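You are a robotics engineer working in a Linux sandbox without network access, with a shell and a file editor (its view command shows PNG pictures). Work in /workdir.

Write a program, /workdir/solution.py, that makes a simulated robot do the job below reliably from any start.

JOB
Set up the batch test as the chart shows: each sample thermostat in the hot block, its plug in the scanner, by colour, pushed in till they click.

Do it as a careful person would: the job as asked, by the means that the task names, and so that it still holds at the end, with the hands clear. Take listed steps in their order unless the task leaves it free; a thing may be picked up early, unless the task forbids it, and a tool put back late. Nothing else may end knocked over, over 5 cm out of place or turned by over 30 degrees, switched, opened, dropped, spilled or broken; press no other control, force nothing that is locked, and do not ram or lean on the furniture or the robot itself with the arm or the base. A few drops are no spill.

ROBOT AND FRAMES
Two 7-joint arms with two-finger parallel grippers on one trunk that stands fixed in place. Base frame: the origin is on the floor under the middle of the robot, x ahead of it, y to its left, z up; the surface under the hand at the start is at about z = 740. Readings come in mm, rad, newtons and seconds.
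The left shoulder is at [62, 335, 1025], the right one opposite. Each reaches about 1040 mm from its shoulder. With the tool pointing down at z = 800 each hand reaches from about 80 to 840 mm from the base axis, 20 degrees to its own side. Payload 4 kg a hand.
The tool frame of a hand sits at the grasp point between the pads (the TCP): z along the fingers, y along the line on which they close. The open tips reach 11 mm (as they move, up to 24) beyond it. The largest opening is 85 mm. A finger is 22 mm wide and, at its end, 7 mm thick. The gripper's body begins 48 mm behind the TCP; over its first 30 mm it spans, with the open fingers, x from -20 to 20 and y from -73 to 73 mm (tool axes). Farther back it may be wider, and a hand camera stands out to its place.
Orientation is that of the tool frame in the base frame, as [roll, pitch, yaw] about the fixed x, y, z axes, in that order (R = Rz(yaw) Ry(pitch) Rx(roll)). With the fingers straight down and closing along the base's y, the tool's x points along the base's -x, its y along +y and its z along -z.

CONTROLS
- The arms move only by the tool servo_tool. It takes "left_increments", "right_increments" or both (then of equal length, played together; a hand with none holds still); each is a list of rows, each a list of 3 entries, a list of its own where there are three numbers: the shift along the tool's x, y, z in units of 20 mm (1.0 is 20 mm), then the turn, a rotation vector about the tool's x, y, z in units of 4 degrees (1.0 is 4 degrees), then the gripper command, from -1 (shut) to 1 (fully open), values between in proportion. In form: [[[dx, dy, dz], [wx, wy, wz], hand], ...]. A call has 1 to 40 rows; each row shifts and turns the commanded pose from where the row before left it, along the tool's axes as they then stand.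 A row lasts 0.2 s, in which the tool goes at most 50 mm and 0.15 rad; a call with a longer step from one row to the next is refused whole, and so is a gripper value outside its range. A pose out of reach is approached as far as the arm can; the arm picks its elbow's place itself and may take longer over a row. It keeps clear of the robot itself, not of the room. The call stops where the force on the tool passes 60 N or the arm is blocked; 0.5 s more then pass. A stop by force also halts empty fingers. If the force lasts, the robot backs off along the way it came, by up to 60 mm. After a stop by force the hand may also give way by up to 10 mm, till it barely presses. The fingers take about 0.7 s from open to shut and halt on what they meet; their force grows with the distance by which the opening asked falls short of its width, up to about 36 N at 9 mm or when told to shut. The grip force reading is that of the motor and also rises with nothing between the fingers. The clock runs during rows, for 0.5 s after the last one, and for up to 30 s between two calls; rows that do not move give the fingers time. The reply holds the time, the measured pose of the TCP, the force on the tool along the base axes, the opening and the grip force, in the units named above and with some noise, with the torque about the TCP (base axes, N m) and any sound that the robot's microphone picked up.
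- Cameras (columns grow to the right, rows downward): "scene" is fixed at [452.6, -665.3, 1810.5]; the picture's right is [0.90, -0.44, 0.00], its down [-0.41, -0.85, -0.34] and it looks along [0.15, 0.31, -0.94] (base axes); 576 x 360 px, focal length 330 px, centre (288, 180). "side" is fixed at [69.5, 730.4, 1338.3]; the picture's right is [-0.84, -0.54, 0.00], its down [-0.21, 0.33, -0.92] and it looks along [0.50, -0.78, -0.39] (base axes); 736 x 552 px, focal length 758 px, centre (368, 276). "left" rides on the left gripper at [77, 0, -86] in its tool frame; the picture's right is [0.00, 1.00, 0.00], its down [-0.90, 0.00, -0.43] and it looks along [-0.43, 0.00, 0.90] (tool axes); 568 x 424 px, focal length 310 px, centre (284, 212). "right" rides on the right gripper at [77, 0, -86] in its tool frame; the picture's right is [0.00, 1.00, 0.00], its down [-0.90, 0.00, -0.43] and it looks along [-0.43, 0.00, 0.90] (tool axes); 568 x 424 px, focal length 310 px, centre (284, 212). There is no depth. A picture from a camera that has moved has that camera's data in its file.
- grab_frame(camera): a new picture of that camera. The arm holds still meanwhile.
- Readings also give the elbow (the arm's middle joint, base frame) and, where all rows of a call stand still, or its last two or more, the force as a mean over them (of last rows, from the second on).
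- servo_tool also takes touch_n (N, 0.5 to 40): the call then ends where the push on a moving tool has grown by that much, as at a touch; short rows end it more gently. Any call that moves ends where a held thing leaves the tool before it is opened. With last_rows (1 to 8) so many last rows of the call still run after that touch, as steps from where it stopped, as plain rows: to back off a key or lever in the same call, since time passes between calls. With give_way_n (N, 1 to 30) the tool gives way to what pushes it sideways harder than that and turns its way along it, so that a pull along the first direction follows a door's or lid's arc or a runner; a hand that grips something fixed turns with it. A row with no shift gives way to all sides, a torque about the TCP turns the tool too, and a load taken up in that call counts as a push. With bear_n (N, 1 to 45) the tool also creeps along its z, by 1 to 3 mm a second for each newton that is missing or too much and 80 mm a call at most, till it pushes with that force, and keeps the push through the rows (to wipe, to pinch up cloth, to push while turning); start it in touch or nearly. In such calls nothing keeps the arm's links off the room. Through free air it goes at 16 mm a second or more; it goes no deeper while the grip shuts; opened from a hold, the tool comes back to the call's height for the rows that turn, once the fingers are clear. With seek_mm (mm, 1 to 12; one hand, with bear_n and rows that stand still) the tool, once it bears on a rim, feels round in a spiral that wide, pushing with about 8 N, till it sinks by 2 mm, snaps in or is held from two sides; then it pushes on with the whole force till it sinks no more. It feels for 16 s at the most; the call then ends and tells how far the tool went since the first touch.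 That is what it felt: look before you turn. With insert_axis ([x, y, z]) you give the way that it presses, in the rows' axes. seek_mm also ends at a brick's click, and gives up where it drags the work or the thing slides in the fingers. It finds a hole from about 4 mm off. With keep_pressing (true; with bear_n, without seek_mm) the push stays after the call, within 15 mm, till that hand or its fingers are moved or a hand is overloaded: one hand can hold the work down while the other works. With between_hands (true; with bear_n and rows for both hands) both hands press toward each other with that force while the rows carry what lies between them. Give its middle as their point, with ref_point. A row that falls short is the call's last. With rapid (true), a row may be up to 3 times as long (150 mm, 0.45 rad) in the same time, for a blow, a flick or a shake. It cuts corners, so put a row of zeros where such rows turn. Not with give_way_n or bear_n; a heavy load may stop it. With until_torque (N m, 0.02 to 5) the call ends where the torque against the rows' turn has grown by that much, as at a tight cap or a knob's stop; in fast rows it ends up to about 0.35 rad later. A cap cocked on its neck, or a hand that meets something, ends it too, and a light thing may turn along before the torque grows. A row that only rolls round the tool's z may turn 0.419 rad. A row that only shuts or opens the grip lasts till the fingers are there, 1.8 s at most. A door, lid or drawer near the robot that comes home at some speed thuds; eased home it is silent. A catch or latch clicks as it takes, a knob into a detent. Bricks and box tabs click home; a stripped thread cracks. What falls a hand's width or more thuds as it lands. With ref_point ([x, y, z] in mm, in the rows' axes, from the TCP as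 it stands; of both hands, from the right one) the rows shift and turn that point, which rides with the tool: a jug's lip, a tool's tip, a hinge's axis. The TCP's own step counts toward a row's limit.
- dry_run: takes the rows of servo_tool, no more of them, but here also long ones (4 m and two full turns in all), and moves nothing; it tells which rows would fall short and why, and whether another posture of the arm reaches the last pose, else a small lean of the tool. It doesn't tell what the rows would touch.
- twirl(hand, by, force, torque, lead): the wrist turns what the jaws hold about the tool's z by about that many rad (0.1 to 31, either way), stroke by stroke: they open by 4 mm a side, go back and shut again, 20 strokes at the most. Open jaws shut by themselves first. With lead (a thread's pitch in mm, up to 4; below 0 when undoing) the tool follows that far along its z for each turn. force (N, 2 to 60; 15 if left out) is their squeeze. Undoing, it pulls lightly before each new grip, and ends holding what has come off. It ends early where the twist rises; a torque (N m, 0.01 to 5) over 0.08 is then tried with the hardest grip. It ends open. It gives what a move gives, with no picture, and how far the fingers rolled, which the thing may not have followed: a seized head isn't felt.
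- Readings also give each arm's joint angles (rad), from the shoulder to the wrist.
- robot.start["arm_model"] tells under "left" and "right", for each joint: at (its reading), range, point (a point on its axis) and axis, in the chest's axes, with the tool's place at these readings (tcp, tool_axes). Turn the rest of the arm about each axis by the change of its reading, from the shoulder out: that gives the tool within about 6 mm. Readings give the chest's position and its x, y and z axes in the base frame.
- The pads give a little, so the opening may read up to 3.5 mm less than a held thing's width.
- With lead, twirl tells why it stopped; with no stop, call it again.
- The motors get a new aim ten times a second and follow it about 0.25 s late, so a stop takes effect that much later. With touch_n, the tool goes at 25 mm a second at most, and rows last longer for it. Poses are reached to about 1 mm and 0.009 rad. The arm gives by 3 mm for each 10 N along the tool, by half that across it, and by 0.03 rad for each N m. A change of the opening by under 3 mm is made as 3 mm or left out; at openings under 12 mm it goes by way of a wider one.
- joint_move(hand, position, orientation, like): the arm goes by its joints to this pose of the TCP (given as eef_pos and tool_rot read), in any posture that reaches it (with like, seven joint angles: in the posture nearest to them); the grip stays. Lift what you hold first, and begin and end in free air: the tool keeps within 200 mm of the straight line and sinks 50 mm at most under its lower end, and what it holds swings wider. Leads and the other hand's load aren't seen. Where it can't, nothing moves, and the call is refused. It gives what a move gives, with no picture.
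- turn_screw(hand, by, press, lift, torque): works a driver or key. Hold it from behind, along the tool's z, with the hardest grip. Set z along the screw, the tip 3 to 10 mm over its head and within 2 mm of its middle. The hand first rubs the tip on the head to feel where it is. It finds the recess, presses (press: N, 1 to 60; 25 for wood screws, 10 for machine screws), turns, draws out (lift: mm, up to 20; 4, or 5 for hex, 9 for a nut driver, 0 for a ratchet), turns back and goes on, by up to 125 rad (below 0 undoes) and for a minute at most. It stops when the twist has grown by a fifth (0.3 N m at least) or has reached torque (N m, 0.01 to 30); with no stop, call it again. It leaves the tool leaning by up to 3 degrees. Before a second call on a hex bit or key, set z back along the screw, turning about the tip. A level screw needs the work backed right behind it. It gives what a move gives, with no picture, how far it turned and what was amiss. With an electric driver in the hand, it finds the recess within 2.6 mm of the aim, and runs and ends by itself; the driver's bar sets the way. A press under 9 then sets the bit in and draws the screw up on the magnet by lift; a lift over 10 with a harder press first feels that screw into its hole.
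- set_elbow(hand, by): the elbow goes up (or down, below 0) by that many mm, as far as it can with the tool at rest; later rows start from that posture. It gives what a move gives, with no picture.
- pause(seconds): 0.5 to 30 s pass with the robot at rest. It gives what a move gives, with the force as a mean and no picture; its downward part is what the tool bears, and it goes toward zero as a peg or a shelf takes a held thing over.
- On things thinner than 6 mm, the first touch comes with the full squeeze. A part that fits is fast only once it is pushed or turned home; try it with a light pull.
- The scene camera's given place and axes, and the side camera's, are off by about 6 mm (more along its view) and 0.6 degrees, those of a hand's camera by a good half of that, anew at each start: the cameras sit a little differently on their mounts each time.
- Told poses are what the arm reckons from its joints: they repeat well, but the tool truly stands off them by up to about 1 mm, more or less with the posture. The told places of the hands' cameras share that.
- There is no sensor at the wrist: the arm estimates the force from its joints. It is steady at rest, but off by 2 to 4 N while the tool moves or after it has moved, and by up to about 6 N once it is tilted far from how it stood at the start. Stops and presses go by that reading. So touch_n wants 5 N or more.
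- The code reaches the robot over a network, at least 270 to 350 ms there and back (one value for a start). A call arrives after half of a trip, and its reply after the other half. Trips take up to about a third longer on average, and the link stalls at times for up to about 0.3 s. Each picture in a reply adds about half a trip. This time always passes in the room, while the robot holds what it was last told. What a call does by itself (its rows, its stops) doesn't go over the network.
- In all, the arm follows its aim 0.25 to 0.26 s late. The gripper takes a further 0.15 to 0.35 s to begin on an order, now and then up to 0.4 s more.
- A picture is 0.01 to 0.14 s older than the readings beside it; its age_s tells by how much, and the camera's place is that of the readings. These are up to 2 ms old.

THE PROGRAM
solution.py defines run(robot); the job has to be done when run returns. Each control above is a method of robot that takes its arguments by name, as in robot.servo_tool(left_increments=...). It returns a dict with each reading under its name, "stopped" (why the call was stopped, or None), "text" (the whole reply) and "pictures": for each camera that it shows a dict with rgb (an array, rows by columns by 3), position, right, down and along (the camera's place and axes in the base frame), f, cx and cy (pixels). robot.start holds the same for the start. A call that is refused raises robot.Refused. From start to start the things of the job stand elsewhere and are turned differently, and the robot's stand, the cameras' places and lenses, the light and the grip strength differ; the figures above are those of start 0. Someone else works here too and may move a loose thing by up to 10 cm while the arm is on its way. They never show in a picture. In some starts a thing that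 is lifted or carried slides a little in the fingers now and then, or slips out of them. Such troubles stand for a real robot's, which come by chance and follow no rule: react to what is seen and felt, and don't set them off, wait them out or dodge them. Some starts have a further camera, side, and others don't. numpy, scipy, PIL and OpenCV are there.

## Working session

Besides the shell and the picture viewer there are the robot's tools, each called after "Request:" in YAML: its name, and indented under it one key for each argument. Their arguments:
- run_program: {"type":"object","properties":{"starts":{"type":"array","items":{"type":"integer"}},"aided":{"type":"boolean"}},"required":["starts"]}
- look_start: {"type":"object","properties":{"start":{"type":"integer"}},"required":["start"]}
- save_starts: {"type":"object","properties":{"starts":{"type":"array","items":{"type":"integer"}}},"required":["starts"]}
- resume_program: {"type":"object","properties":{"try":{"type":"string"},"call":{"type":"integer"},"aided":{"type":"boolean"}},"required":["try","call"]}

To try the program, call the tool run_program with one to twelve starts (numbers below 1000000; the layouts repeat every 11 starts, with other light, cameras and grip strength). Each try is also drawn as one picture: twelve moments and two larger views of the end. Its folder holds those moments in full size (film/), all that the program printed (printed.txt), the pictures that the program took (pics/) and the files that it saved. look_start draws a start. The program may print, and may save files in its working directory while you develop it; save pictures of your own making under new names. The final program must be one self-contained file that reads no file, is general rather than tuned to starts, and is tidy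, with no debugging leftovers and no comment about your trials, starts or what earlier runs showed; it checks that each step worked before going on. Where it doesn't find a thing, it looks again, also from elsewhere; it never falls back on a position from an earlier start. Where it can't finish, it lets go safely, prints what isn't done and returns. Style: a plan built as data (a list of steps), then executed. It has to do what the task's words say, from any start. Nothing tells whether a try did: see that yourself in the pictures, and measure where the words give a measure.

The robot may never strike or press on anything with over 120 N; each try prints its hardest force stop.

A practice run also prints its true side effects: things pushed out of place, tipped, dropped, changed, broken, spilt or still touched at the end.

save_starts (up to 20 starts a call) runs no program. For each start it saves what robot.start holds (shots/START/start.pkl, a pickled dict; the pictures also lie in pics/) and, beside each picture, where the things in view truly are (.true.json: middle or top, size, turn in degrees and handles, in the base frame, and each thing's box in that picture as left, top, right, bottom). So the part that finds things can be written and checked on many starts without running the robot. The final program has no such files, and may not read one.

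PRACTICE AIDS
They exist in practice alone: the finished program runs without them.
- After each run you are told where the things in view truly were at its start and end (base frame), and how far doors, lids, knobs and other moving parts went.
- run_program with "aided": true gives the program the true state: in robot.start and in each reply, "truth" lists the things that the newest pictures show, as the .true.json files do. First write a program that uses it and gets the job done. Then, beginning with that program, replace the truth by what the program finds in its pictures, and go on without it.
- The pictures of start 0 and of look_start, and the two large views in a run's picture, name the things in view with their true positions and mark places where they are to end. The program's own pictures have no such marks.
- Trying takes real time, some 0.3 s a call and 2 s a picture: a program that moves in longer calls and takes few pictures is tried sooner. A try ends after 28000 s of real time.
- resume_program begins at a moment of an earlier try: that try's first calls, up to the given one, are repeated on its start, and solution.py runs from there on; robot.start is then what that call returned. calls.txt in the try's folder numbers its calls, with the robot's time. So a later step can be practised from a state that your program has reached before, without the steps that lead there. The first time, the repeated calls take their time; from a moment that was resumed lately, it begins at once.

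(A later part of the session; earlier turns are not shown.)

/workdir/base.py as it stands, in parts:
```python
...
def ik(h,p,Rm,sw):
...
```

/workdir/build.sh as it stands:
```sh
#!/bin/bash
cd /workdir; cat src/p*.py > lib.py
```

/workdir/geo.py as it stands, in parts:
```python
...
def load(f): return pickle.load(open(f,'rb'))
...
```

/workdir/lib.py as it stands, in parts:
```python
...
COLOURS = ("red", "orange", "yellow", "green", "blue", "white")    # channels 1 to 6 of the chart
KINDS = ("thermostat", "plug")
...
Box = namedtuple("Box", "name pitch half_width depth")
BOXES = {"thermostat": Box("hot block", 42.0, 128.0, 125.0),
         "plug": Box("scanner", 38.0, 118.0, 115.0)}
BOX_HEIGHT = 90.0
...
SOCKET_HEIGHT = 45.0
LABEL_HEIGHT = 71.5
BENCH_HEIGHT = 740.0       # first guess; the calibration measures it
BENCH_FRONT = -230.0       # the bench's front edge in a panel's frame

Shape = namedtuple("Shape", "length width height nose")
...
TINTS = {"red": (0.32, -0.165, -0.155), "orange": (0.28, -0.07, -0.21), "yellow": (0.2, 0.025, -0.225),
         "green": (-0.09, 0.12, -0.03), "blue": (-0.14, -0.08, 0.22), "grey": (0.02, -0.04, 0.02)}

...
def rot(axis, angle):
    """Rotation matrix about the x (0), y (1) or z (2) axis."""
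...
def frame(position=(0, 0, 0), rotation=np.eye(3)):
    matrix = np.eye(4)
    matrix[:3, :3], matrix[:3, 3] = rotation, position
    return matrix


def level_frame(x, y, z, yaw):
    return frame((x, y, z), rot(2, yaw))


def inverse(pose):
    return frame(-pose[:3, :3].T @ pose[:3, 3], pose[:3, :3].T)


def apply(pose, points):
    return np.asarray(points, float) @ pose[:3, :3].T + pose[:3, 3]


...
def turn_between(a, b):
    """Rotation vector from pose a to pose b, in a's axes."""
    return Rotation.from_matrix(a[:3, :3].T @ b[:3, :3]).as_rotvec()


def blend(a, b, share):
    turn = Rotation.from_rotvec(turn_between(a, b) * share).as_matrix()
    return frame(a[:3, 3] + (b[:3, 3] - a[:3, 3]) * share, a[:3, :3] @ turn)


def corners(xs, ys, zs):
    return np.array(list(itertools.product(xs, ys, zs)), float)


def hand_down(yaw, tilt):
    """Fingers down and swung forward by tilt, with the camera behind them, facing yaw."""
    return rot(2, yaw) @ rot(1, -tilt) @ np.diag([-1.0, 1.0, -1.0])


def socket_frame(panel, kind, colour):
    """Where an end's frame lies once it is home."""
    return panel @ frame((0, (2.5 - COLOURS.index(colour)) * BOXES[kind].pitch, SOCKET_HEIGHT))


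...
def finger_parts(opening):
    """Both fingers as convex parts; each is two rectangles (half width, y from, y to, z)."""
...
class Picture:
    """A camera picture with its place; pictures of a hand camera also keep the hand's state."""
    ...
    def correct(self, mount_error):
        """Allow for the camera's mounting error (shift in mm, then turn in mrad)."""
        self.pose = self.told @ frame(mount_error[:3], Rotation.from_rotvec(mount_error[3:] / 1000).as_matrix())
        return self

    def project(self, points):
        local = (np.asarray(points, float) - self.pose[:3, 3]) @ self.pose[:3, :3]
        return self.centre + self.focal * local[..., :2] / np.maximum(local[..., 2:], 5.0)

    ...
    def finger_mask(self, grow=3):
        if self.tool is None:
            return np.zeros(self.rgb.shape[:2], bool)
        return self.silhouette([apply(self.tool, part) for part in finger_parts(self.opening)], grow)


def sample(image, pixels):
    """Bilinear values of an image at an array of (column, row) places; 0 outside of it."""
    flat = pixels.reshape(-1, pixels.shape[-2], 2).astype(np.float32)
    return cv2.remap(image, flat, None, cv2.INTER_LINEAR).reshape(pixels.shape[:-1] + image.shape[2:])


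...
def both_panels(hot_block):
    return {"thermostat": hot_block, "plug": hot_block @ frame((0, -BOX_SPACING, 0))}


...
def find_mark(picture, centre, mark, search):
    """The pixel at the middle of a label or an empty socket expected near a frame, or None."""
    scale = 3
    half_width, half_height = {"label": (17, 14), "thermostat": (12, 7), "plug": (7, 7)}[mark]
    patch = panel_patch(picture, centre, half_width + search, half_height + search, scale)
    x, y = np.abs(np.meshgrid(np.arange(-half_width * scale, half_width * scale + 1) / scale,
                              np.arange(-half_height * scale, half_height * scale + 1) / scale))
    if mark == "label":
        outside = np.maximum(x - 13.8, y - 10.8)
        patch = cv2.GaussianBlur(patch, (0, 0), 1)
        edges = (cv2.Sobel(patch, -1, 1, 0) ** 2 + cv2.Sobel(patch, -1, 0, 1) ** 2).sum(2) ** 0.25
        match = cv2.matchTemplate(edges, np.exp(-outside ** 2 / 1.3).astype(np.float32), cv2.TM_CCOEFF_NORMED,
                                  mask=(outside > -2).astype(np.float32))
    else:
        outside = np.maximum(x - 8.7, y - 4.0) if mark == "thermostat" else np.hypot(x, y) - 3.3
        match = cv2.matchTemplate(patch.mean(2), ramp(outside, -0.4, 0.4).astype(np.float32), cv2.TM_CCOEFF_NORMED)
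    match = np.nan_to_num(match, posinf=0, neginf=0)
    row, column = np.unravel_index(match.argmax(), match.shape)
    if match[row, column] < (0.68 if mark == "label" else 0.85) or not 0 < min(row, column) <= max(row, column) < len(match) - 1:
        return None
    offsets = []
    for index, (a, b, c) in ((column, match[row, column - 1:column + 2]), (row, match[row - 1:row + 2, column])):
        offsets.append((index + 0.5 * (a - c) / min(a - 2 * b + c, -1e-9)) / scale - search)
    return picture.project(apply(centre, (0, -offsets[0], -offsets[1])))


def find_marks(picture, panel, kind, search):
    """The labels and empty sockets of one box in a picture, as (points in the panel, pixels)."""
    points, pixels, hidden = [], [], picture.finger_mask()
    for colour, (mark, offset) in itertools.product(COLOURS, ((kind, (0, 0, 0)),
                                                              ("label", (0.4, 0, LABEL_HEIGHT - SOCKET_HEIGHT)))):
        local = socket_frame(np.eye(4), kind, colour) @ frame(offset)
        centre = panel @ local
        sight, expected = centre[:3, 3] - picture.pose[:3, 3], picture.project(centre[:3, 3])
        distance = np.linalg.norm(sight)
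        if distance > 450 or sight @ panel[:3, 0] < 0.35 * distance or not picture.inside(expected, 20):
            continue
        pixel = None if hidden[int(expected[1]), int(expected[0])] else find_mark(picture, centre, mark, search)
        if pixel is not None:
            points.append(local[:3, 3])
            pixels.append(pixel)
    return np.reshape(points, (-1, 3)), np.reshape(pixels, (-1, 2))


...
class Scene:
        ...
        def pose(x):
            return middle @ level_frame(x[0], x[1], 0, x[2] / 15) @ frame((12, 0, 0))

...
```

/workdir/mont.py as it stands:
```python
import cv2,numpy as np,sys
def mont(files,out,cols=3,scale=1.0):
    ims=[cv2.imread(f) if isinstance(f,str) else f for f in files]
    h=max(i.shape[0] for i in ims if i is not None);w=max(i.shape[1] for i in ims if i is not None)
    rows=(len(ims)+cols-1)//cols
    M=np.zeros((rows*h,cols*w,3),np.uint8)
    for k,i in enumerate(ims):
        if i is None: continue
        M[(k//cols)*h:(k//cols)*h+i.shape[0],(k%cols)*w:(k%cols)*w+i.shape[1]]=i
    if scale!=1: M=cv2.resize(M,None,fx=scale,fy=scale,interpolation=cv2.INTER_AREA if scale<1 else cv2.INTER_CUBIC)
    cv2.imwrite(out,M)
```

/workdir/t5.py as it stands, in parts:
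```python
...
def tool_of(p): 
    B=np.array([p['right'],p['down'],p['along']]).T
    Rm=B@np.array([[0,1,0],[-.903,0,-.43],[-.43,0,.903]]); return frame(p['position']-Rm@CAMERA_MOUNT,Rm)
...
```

```bash
cd /workdir && python3 - <<'E'
import pickle,numpy as np
np.set_printoptions(precision=3,suppress=True,linewidth=170)
d=pickle.load(open('shots/3/start.pkl','rb'))
print({k:(v if k not in('pictures','arm_model','text') else '...') for k,v in d.items()})
for h in d['arm_model']:
    print(h); m=d['arm_model'][h]
    print(m)
for i in range(0,31,3):
    d=pickle.load(open(f'shots/{i}/start.pkl','rb')); print(i,d['chest position'],d['chest axes'][0],d['left_eef_pos'],d['right_eef_pos'],d['left_joint angles'],d['right_joint angles'])
E
```

```text
{'stopped': None, 'text': '...', 'time': 0.0, 'left_eef_pos': [452.4, -81.0, 1053.4], 'left_tool_rot': [3.141, 0.0, -3.141], 'left_wrist_force': [0.0, 0.0, 0.0], 'left_wrist_torque': [0.0, 0.0, 0.0], 'left_opening': 85.3, 'left_grasp_force': 0.1, 'left_joint angles': [0.827, 0.648, 0.047, 0.915, -0.028, 1.58, 2.353], 'left_elbow': [236.1, 147.1, 1360.0], 'right_eef_pos': [473.4, -541.2, 1080.4], 'right_tool_rot': [-3.14, -0.002, 3.142], 'right_wrist_force': [0.0, 0.0, 0.0], 'right_wrist_torque': [0.0, 0.0, 0.0], 'right_opening': 85.3, 'right_grasp_force': 0.0, 'right_joint angles': [0.042, 0.433, 0.833, 1.312, -0.314, 1.531, -2.386], 'right_elbow': [241.0, -329.7, 1405.0], 'chest position': [-0.0, 0.1, 1024.7], 'chest axes': [[1.0, 0.0, 0.0], [0.0, 1.0, 0.0], [0.0, 0.0, 1.0]], 'pictures': '...', 'arm_model': '...'}
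left
{'at': [0.82641, 0.64752, 0.04677, 0.91455, -0.02827, 1.58022, 2.35235], 'range': [[-3.05433, 3.05433], [-2.19911, 2.19911], [-3.05433, 3.05433], [0.03491, 2.53073], [-3.05433, 3.05433], [-2.04204, 2.04204], [-3.05433, 3.05433]], 'point': [[60.0, 330.0, -128.4], [64.0, 333.6, 0.0], [154.6, 244.6, 167.8], [236.1, 146.8, 335.4], [378.3, -5.7, 337.2], [452.8, -81.0, 338.1], [452.6, -81.1, 170.7]], 'axis': [[0.0, 0.0, -1.0], [0.7355, 0.6775, 0.0], [0.4086, -0.4437, 0.7976], [0.7095, 0.7041, 0.0282], [0.7042, -0.7099, 0.0092], [0.71, 0.7042, 0.0], [-0.0002, 0.0002, -1.0]], 'slides': [False, False, False, False, False, False, False], 'tcp': [452.6, -81.1, 28.6], 'tool_axes': [[-1.0, 0.0002, 0.0002], [0.0002, 1.0, 0.0002], [-0.0002, 0.0002, -1.0]]}
right
{'at': [0.04171, 0.43302, 0.83252, 1.31179, -0.31381, 1.52996, -2.38604], 'range': [[-3.05433, 3.05433], [-2.19911, 2.19911], [-3.05433, 3.05433], [0.03491, 2.53073], [-3.05433, 3.05433], [-2.04204, 2.04204], [-3.05433, 3.05433]], 'point': [[60.0, -330.0, -128.4], [60.2, -335.4, 0.0], [148.7, -338.1, 191.0], [241.0, -329.9, 379.9], [396.7, -468.3, 369.5], [473.8, -540.8, 365.2], [473.7, -540.9, 197.8]], 'axis': [[0.0, 0.0, 1.0], [-0.0416, 0.9991, 0.0], [-0.4193, -0.0175, -0.9077], [0.6427, 0.7004, -0.3104], [-0.7272, 0.6853, 0.0405], [0.6858, 0.7278, -0.0021], [0.0013, 0.0017, 1.0]], 'slides': [False, False, False, False, False, False, False], 'tcp': [473.6, -541.1, 55.7], 'tool_axes': [[-1.0, 0.0001, 0.0013], [0.0001, 1.0, -0.0017], [-0.0013, -0.0017, -1.0]]}
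0 [0.1, 0.1, 1024.7] [1.0, -0.0004, 0.0] [453.7, 74.9, 1074.5] [521.7, -482.3, 1028.8] [0.4, 0.396, -0.271, 1.285, 0.103, 1.475, 2.482] [0.227, 0.545, 0.937, 1.372, -0.435, 1.438, -2.447]
3 [-0.0, 0.1, 1024.7] [1.0, 0.0, 0.0] [452.4, -81.0, 1053.4] [473.4, -541.2, 1080.4] [0.827, 0.648, 0.047, 0.915, -0.028, 1.58, 2.353] [0.042, 0.433, 0.833, 1.312, -0.314, 1.531, -2.386]
6 [0.0, -0.2, 1024.8] [1.0, -0.0004, 0.0] [473.1, 266.9, 1020.6] [505.3, -199.3, 1035.3] [-0.36, 0.372, -0.714, 1.583, 0.25, 1.279, 2.749] [-0.211, 0.501, -0.808, 1.391, 0.36, 1.4, 2.543]
9 [-0.0, 0.1, 1025.0] [1.0, -0.0004, 0.0] [455.5, 353.5, 1111.2] [452.1, -85.1, 1091.5] [0.822, 0.339, 1.267, 1.456, -0.323, 1.58, -2.716] [0.297, 0.394, -0.412, 1.253, 0.155, 1.525, 2.452]
12 [-0.1, 0.1, 1024.7] [1.0, -0.0004, 0.0] [469.5, 273.4, 1073.6] [441.4, -127.6, 1101.1] [-0.195, 0.279, -0.443, 1.471, 0.119, 1.417, 2.892] [0.113, 0.333, -0.545, 1.328, 0.168, 1.529, 2.499]
15 [-0.0, -0.2, 1024.6] [1.0, -0.0004, 0.0] [483.2, 387.6, 1047.1] [447.5, -105.1, 1073.6] [0.614, 0.433, 1.136, 1.534, -0.396, 1.426, -2.597] [0.216, 0.368, -0.459, 1.354, 0.161, 1.456, 2.473]
18 [-0.1, -0.1, 1024.8] [1.0, -0.0004, 0.0] [489.2, 236.9, 1059.3] [334.4, -543.5, 1108.5] [-0.321, 0.422, -0.815, 1.417, 0.307, 1.431, 2.649] [-0.538, 0.079, 0.141, 1.576, -0.01, 1.489, -2.463]
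21 [-0.1, -0.1, 1024.7] [1.0, -0.0004, 0.0] [440.3, 319.7, 1102.5] [433.4, -153.3, 1098.3] [2.201, -0.71, 1.323, 1.527, 0.702, 1.765, 2.349] [0.031, 0.288, -0.565, 1.396, 0.154, 1.501, 2.553]
24 [0.0, -0.0, 1024.8] [1.0, 0.0, 0.0] [376.5, -15.3, 995.0] [398.7, -571.5, 1015.2] [0.681, 0.433, -0.22, 1.482, 0.098, 1.236, 2.227] [-0.312, 0.295, 0.414, 1.63, -0.124, 1.243, -2.391]
27 [0.0, 0.2, 1024.9] [1.0, 0.0, 0.0] [451.2, -89.1, 1075.8] [394.3, -519.4, 1125.3] [0.67, 0.696, -0.387, 0.799, 0.246, 1.679, 2.196] [-0.08, 0.171, 0.543, 1.435, -0.089, 1.559, -2.522]
30 [0.1, -0.0, 1024.6] [1.0, 0.0, 0.0] [519.7, 450.0, 1031.6] [376.5, -501.3, 1124.9] [0.344, 0.536, 1.012, 1.407, -0.452, 1.443, -2.482] [-0.01, 0.108, 0.564, 1.504, -0.058, 1.546, -2.569]
```

```bash
cd /workdir && cat > t7.py <<'E'
from lib import *
from t5 import tool_of
import pickle
from mont import mont
x=pickle.load(open('cal0.pkl','rb')); print(np.round(x,2)); pan=level_frame(724.5,-195.6,740,0)
out=[]
for f,h in [('002_start0/s%03d'%i,'left' if i<=5 else 'right') for i in range(1,13)]:
    p=pickle.load(open('runs/'+f+'.pkl','rb'))
    pic=Picture(p,tool_of(p),p['state'][h+'_opening']).correct(x[:6] if h=='right' else x[7:13])
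    Y,X=np.meshgrid(np.arange(140,-410,-1/3),np.arange(135,-10,-1/3))
    im=sample(pic.rgb,pic.project(apply(pan,np.dstack([X,Y,0*X+90]))))[...,::-1].astype(np.uint8).copy()
    print(f,np.round(apply(inverse(pan),pic.pose[:3,3])))
    for xx in (0,10,20,120): cv2.line(im,(0,(135-xx)*3),(25,(135-xx)*3),(255,0,255))
    for k in KINDS:
        for c in COLOURS:
            y=socket_frame(both_panels(np.eye(4))[k],k,c)[1,3]; cv2.circle(im,(int((140-y)*3),(135-11)*3),1,(255,0,255),-1)
    out.append(im)
mont([out[i] for i in (1,6,7)],'v/a.png',1)
E
python3 t7.py
```

```text
[  -2.3    0.7   -0.5   -1.4    6.7    0.6   -0.9   -1.2    2.6    3.5   -5.9   -2.2    3.3    2.8  724.5 -195.6    0.    42.   784.8  811.3   -0.4  724.5 -475.6   -0.2
   38.   784.8  811.3   -0.5]
002_start0/s001 [-197.  246.  294.]
002_start0/s002 [-146.  227.  154.]
002_start0/s003 [-164.  186.  134.]
002_start0/s004 [-155.  114.  244.]
002_start0/s005 [-143.   15.  118.]
002_start0/s006 [-130.   63.  107.]
002_start0/s007 [-121. -237.  246.]
002_start0/s008 [-148. -237.  117.]
002_start0/s009 [-151. -426.  198.]
002_start0/s010 [-142. -427.  136.]
002_start0/s011 [-106. -578.  137.]
002_start0/s012 [-122. -407.  347.]
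```

View /workdir/v/a.png

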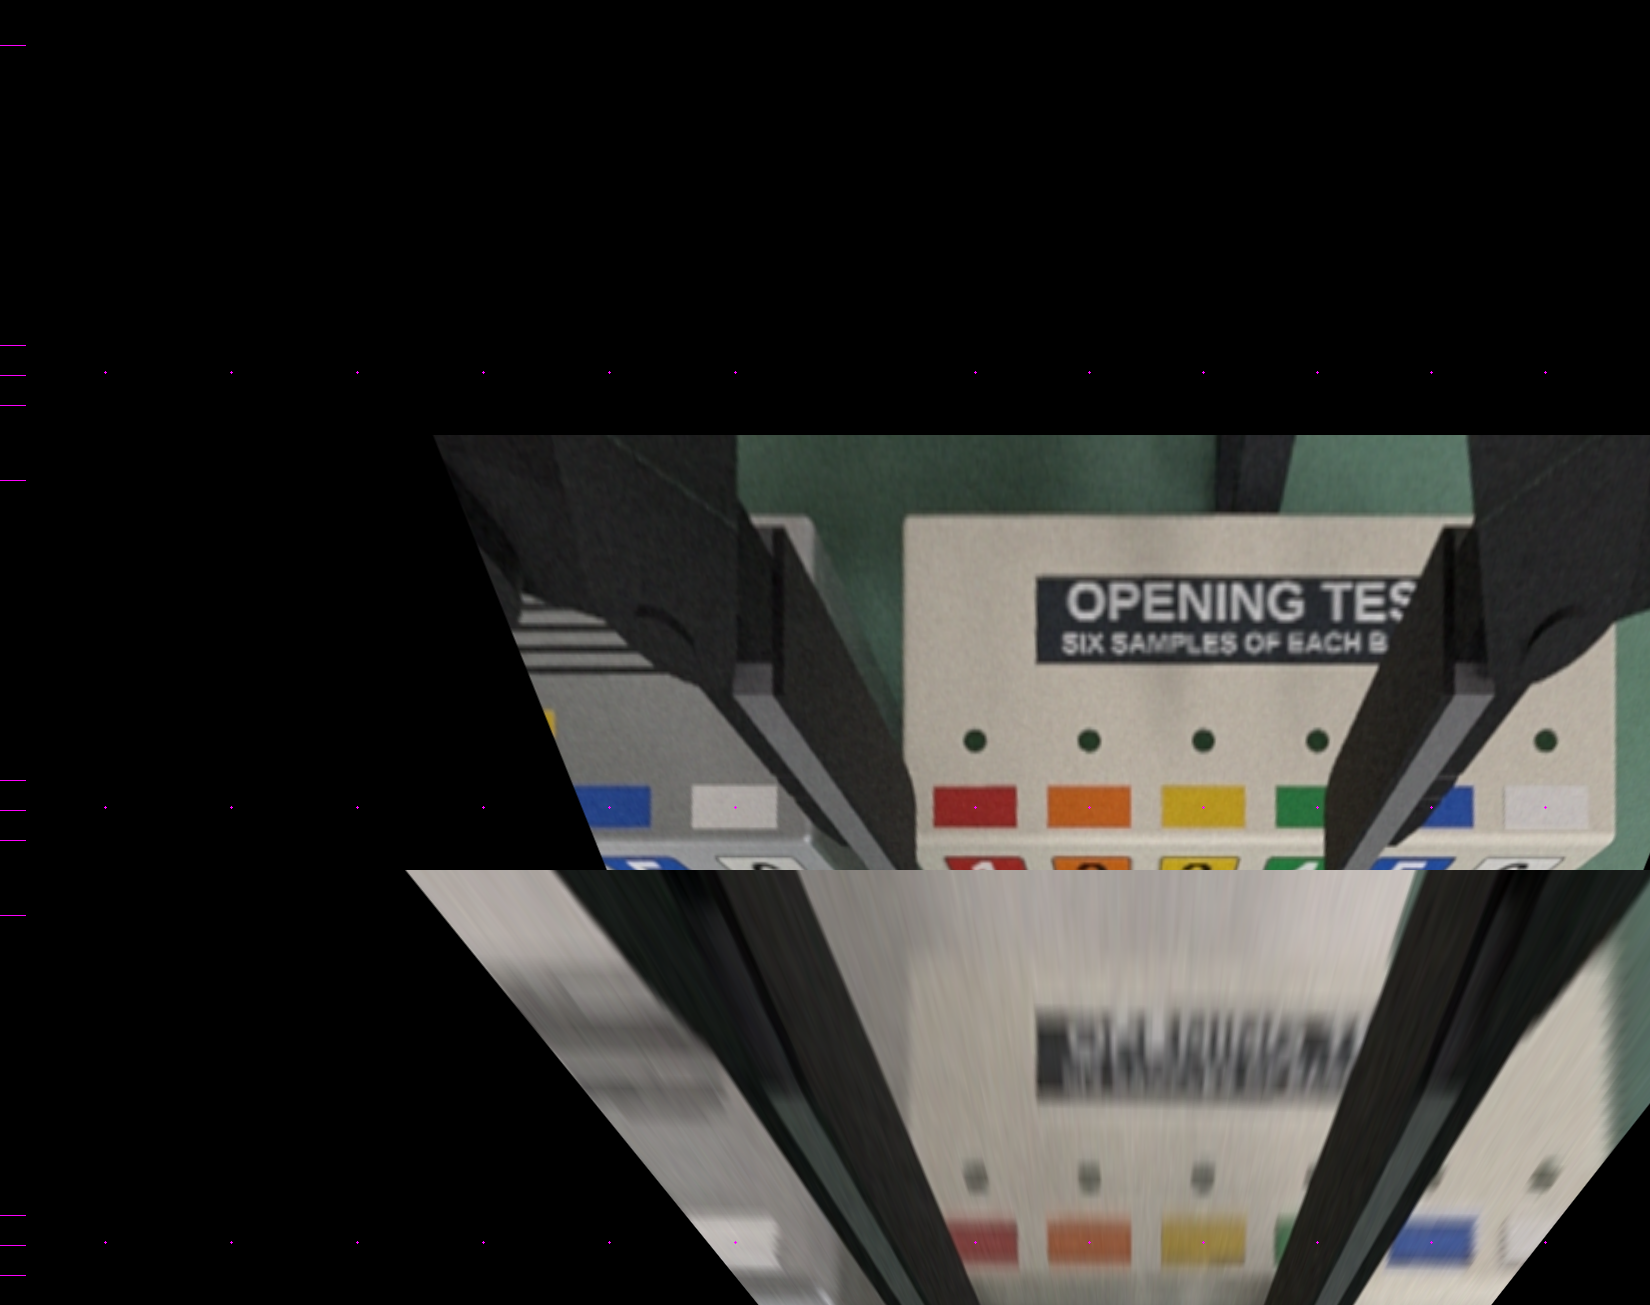

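```bash
cd /workdir && cat > t8.py <<'E'
from lib import *
import pickle
from mont import mont
np.set_printoptions(precision=0,suppress=True,linewidth=170)
P={0:(724.5,-195.6,0),1:(725,52,0),2:(585,-438,-45),5:(585,-438,-45),3:(656,-368,-45),8:(656,-368,-45),4:(724,153,0),9:(724,153,0),6:(725,102,0),7:(725,102,0),10:(725,102,0)}
d=pickle.load(open('shots/0/start.pkl','rb')); pan=level_frame(724.5,-195.6,740,0)
A,B=Picture(d['pictures']['side']),Picture(d['pictures']['scene'])
C=[]
for a,b in [((163,124),(387,21)),((317,93),(481,136)),((222,297),(323,80))]:
    f=least_squares(lambda x:np.r_[A.project(x)-a,B.project(x)-b],[900,-200,900]); C.append(apply(inverse(pan),f.x)); print(C[-1],f.fun)
C=np.array([C[2],C[0],C[1],C[1]+C[2]-C[0]])
out=[]
for i in range(11):
    d=pickle.load(open(f'shots/{i}/start.pkl','rb')); x,y,a=P[i]; pan=level_frame(x,y,740,np.radians(a))
    B=Picture(d['pictures']['scene']); im=B.rgb[...,::-1].astype(np.uint8).copy()
    cv2.polylines(im,[B.project(apply(pan,C)).astype(np.int32)],True,(255,0,255))
    cv2.polylines(im,[B.project(apply(pan,[(300,500,0),(-230,500,0),(-230,-700,0),(300,-700,0)])).astype(np.int32)],False,(0,255,255))
    out.append(im)
mont(out,'v/a.png',3)
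E
python3 t8.py
```

```text
[292.  64. 351.] [-1. -1. -1.  3.]
[ 296. -349.  351.] [-6. -4. -4.  7.]
[140. 118. 100.] [-2. -1. -3.  4.]
```

View /workdir/v/a.png

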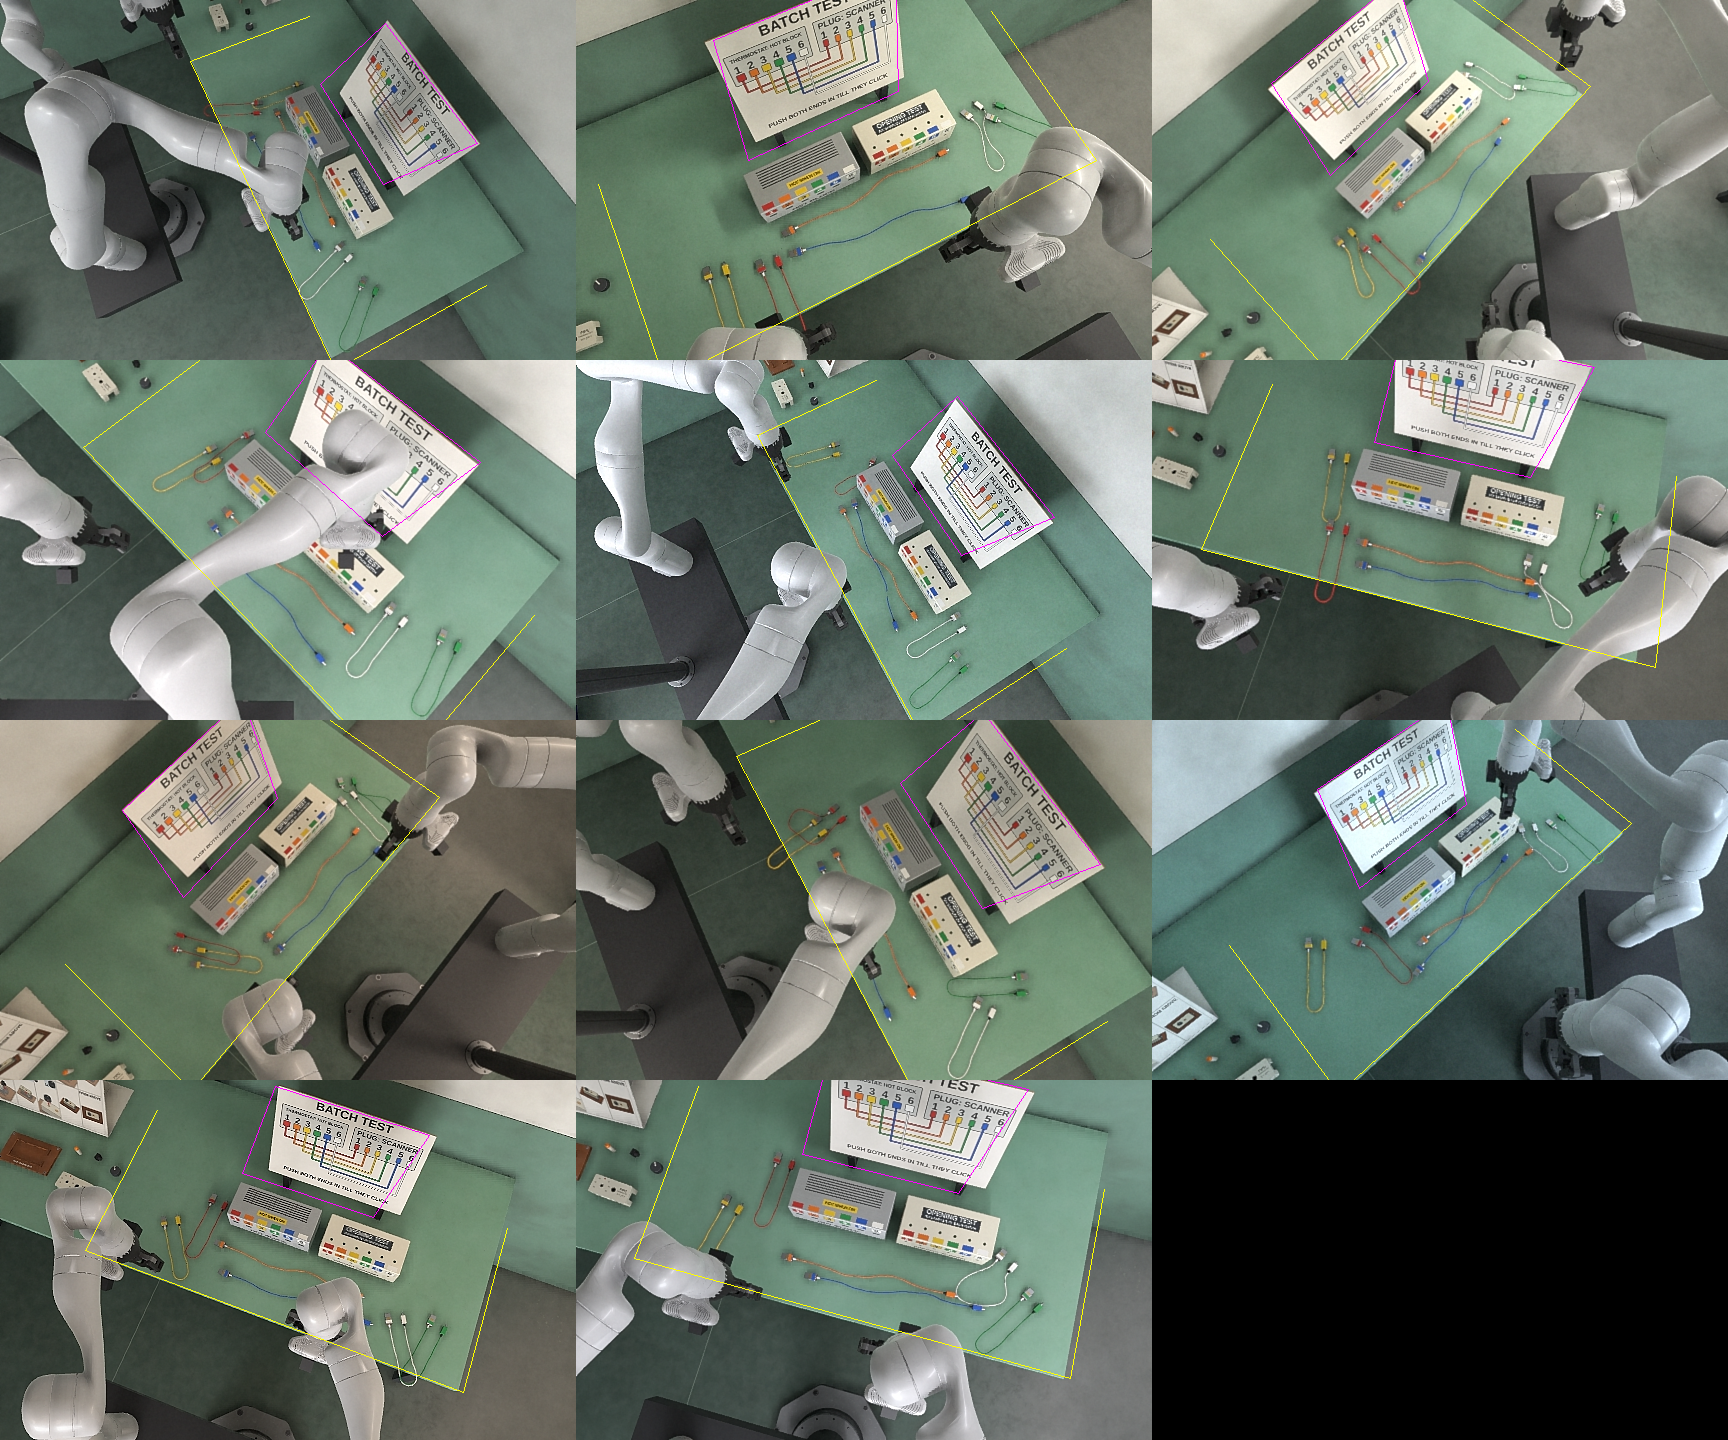

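```bash
cd /workdir && python3 - <<'E'
import re
s=open('src/p0_head.py').read()
s=s.replace('''BOXES = {"thermostat": Box("hot block", 42.0, 128.0, 125.0),
         "plug": Box("scanner", 38.0, 118.0, 115.0)}''','''BOXES = {"thermostat": Box("hot block", 42.0, 130.0, 112.0),
         "plug": Box("scanner", 38.0, 118.0, 110.0)}''')
s=s.replace('''BENCH_FRONT = -230.0       # the bench's front edge in a panel's frame
''','''BENCH_FRONT = -230.0       # the bench's edges in the hot block's panel frame
BENCH_RIGHT = -680.0
CORD_SPAN = 410.0          # ends farther apart than this pull at each other
''')
s=s.replace('"green": (-0.09, 0.12, -0.03)','"green": (-0.075, 0.1, -0.025)')
s=s.replace('''    """Fingers down and swung forward by tilt, with the camera behind them, facing yaw."""
    return rot(2, yaw) @ rot(1, -tilt) @ np.diag([-1.0, 1.0, -1.0])''','''    """Fingers down and swung by tilt toward yaw, with the camera on that side, above them."""
    return rot(2, yaw) @ rot(1, -tilt) @ np.diag([1.0, -1.0, -1.0])''')
s=s.rstrip()+'''


def hand_points(opening):
    """Points along the edges of the fingers, the gripper's body, the cameras and the wrist."""
    parts = finger_parts(opening) + [corners((-38, 38), (-38, 38), (-78, -150)),
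                                     corners((40, 102), (-20, 20), (-68, -125)),
                                     corners((-48, 95), (-48, 48), (-135, -200)),
                                     corners((-48, 48), (-48, 48), (-200, -340))]
    a, b = np.triu_indices(8, 1)
    return np.vstack([part[a] + (part[b] - part[a]) * share for part in parts for share in np.linspace(0, 1, 5)])


'''
open('src/p0_head.py','w').write(s)

s=open('src/p1_vision.py').read()
s=s.replace('''    half_width, half_height = {"label": (17, 14), "thermostat": (12, 7), "plug": (7, 7)}[mark]''',
'''    half_width, half_height = {"label": (17, 14), "top label": (17, 10), "thermostat": (12, 7), "plug": (7, 7)}[mark]''')
s=s.replace('''    if mark == "label":
        outside = np.maximum(x - 13.8, y - 10.8)''','''    if mark not in KINDS:
        outside = np.maximum(x - half_width, y - half_height) + 3.2''')
s=s.replace('''    if match[row, column] < (0.68 if mark == "label" else 0.85) or not 0 < min(row, column) <= max(row, column) < len(match) - 1:
        return None''','''    at_border = min(row, column) == 0 or max(row, column) == len(match) - 1
    if at_border or match[row, column] < (0.85 if mark in KINDS else 0.68):
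        return None''')
s=s.replace('''    for colour, (mark, offset) in itertools.product(COLOURS, ((kind, (0, 0, 0)),
                                                              ("label", (0.4, 0, LABEL_HEIGHT - SOCKET_HEIGHT)))):
        local = socket_frame(np.eye(4), kind, colour) @ frame(offset)
''','''    marks = {kind: np.eye(4), "label": frame((0.4, 0, LABEL_HEIGHT - SOCKET_HEIGHT)),
             "top label": frame((11, 0, BOX_HEIGHT - SOCKET_HEIGHT), rot(1, np.pi / 2))}
    for colour, mark in itertools.product(COLOURS, marks):
        local = socket_frame(np.eye(4), kind, colour) @ marks[mark]
''')
s=s.replace("sight @ panel[:3, 0] < 0.35 * distance","sight @ centre[:3, 0] < 0.4 * distance")
s=s.replace('''    points, pixels, hidden = [], [], picture.finger_mask()''','''    points, pixels, hidden = [], [], picture.finger_mask(grow=12)''')
open('src/p1_vision.py','w').write(s)
E
cat > src/p3_arm.py <<'E'
# ----------------------------------------------------------------------------- the arms

SHOULDERS = {"left": np.array([60.0, 330.0, 1025.0]), "right": np.array([60.0, -330.0, 1025.0])}
UPPER_ARM, FOREARM, WRIST_TO_TCP = 420.8, 314.4, 309.5
JOINT_SIGNS = {"left": np.array([-1, 1, 1, 1, 1, 1, 1]), "right": np.array([1, 1, -1, 1, -1, 1, -1])}
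JOINT_LIMITS = np.array([3.05, 2.2, 3.05, 2.53, 3.05, 2.04, 3.05])
FULL_OPENING = 85.0


def posture(hand, pose):
    """Joint angles that reach a pose with the elbow high and room to spare, or None."""
    reach = pose[:3, 3] - WRIST_TO_TCP * pose[:3, 2] - SHOULDERS[hand]
    distance = np.linalg.norm(reach)
    if not 290 < distance < UPPER_ARM + FOREARM - 9 or np.hypot(*reach[:2]) < 180:
        return None
    toward = reach / distance
    side = np.array([-toward[1], toward[0], 0]) / np.hypot(*toward[:2])
    along = (UPPER_ARM ** 2 - FOREARM ** 2 + distance ** 2) / (2 * distance)
    for swivel in (0, 0.35, -0.35, 0.7, -0.7):
        outward = np.cross(toward, side) * np.cos(swivel) + side * np.sin(swivel)
        upper = along * toward + np.sqrt(UPPER_ARM ** 2 - along ** 2) * outward
        turned, angles = np.eye(3), []
        for link in (upper / UPPER_ARM, (reach - upper) / FOREARM, pose[:3, 2]):
            x, y, z = turned.T @ link
            angles += [np.arctan2(y, x), np.arctan2(np.hypot(x, y), z)]
            turned = turned @ rot(2, angles[-2]) @ rot(1, angles[-1])
        angles.append(np.arctan2(*(turned.T @ -pose[:3, 0])[1::-1]))
        if np.all(np.abs(angles) < JOINT_LIMITS - 0.12) and abs(angles[4]) < 2.0 and angles[5] > 0.2:
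            return JOINT_SIGNS[hand] * angles
    return None


def between(poses, step, turn):
    """The way from the first pose through the others, in steps no longer than given."""
    way = []
    for a, b in zip(poses, poses[1:]):
        count = max(np.linalg.norm(b[:3, 3] - a[:3, 3]) / step, np.linalg.norm(turn_between(a, b)) / turn, 1)
        way += [blend(a, b, share) for share in np.linspace(0, 1, int(np.ceil(count)) + 1)[1:]]
    return way


def in_reach(hand, poses):
    return (all(posture(hand, pose) is not None for pose in poses)
            and all(posture(hand, pose) is not None for pose in between(poses, 120, 0.6)))


class Trouble(Exception):
    """A step did not work out; the text tells what was seen or felt."""


class Arm:
    """One arm: its latest readings, the pose it was last told, and its moves."""

    def __init__(self, robot, hand):
        self.robot, self.hand = robot, hand
        self.grip, self.clicked = 1.0, False
        self.read(robot.start)
        self.aim = self.pose

    def read(self, reply):
        hand = self.hand
        if f"{hand}_eef_pos" in reply:
            self.pose = frame(reply[f"{hand}_eef_pos"], Rotation.from_euler("xyz", reply[f"{hand}_tool_rot"]).as_matrix())
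            self.force, self.opening = np.array(reply[f"{hand}_wrist_force"]), reply[f"{hand}_opening"]
        self.clicked |= any(word in str(reply.get("heard")) for word in ("snap", "click"))
        return reply

    def rows(self, way):
        return [[(a[:3, :3].T @ (b[:3, 3] - a[:3, 3]) / 20).tolist(), (np.degrees(turn_between(a, b)) / 4).tolist(), self.grip]
                for a, b in zip([self.aim] + way, way)]

    def move(self, *poses, step=45.0, turn=0.14, loaded=False, **options):
        """Go through the poses.  Returns why the arm stopped short, or None."""
        way = between([self.aim, *poses], step, turn)
        for first in range(0, len(way), 40):
            part = way[first:first + 40]
            reply = self.read(self.robot.servo_tool(**{f"{self.hand}_increments": self.rows(part)}, **options))
            if reply["stopped"]:
                self.aim = self.pose
                return reply["stopped"]
            self.aim = part[-1]
        if not loaded:
            miss = np.linalg.norm(self.pose[:3, 3] - self.aim[:3, 3]) + 100 * np.linalg.norm(turn_between(self.pose, self.aim))
            self.aim = blend(self.aim, self.pose, 1.0 if miss > 6 else 0.3)
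            if miss > 20:
                return "the hand fell short"
        return None

    def can_follow(self, poses):
        """Ask the robot whether the hand could go through these poses."""
        reply = self.robot.dry_run(**{f"{self.hand}_increments": self.rows(between([self.aim, *poses], 400, 1.0))})
        return "every row is in reach" in reply["text"]

    def swing_to(self, pose):
        """Go to a pose by the joints, into the posture with the elbow high."""
        like = posture(self.hand, pose)
        try:
            reply = self.read(self.robot.joint_move(
                hand=self.hand, position=pose[:3, 3].tolist(), **({} if like is None else {"like": like.tolist()}),
                orientation=Rotation.from_matrix(pose[:3, :3]).as_euler("xyz").tolist()))
        except self.robot.Refused as refusal:
            raise Trouble(f"the {self.hand} arm cannot get there: {refusal}") from refusal
        self.aim = self.pose
        if reply["stopped"]:
            raise Trouble(f"the {self.hand} arm {reply['stopped']}")

    def ask_opening(self, opening):
        """Set the opening for the moves to come."""
        self.grip = float(np.clip(2 * opening / FULL_OPENING - 1, -1, 1))

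    def set_opening(self, opening):
        self.ask_opening(opening)
        self.move(self.aim, loaded=True)

    def picture(self):
        reply = self.read(self.robot.grab_frame(camera=self.hand))
        return Picture(reply["pictures"][self.hand], self.pose, self.opening)


E
cat > t9.py <<'E'
from lib import *
import base,time
rng=np.random.default_rng(0)
for k in range(5):
    p=frame((600+rng.normal()*50,-300+rng.normal()*100,800),hand_down(rng.normal()*.7,.4))
    t=time.time(); q=posture('right',p); t=time.time()-t
    print(None if q is None else np.round(q,3),np.round(base.ik('right',p[:3,3],p[:3,:3],0),3),t)
E
./build.sh; python3 t9.py; grep -n "reach" runs/00[234]*/printed.txt | head
```

```text
[-0.081  0.692 -0.     1.876 -0.734  0.298  1.206] [-0.081  0.691  0.     1.876 -0.733  0.298  1.205] 0.00030922889709472656
[-0.125  0.682 -0.     1.901 -0.67   0.233  1.007] [-0.125  0.682 -0.     1.901 -0.669  0.234  1.006] 0.00012111663818359375
[ 0.349  0.83   0.     1.534  0.562  0.577 -1.286] [ 0.349  0.829 -0.     1.534  0.561  0.577 -1.286] 0.00011372566223144531
[ 0.315  0.666  0.58   2.147 -1.602  0.391  1.638] [-0.1    0.591  0.     2.147 -1.437  0.051  1.556] 0.00017690658569335938
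[ 0.282  0.594 -0.     2.139  1.015  0.433 -2.094] [ 0.282  0.594  0.     2.139  1.014  0.433 -2.093] 9.632110595703125e-05
runs/003_start0/printed.txt:40:{'stopped': None, 'text': 'left hand would fall short: row 4, 5, 6, 7, 8 (row 4: joint 7 at its end (1 is at the shoulder); short by 26.0 mm and 0.087 rad; no clear posture reaches the last pose from here)', 'left hand would fall short': 'row 4, 5, 6, 7, 8 (row 4: joint 7 at its end (1 is at the shoulder); short by 26.0 mm and 0.087 rad; no clear posture reaches the last pose from here)', 'pictures': {}}
runs/003_start0/printed.txt:41:{'stopped': None, 'text': 'left hand would fall short: row 9, 10, 11, 12 (row 9: joint 6, 7 at its end (1 is at the shoulder); short by 1.0 mm and 0.122 rad; another posture of the arm reaches the last pose)', 'left hand would fall short': 'row 9, 10, 11, 12 (row 9: joint 6, 7 at its end (1 is at the shoulder); short by 1.0 mm and 0.122 rad; another posture of the arm reaches the last pose)', 'pictures': {}}
runs/003_start0/printed.txt:42:{'stopped': None, 'text': 'every row is in reach', 'every row is in reach': '', 'pictures': {}}
```

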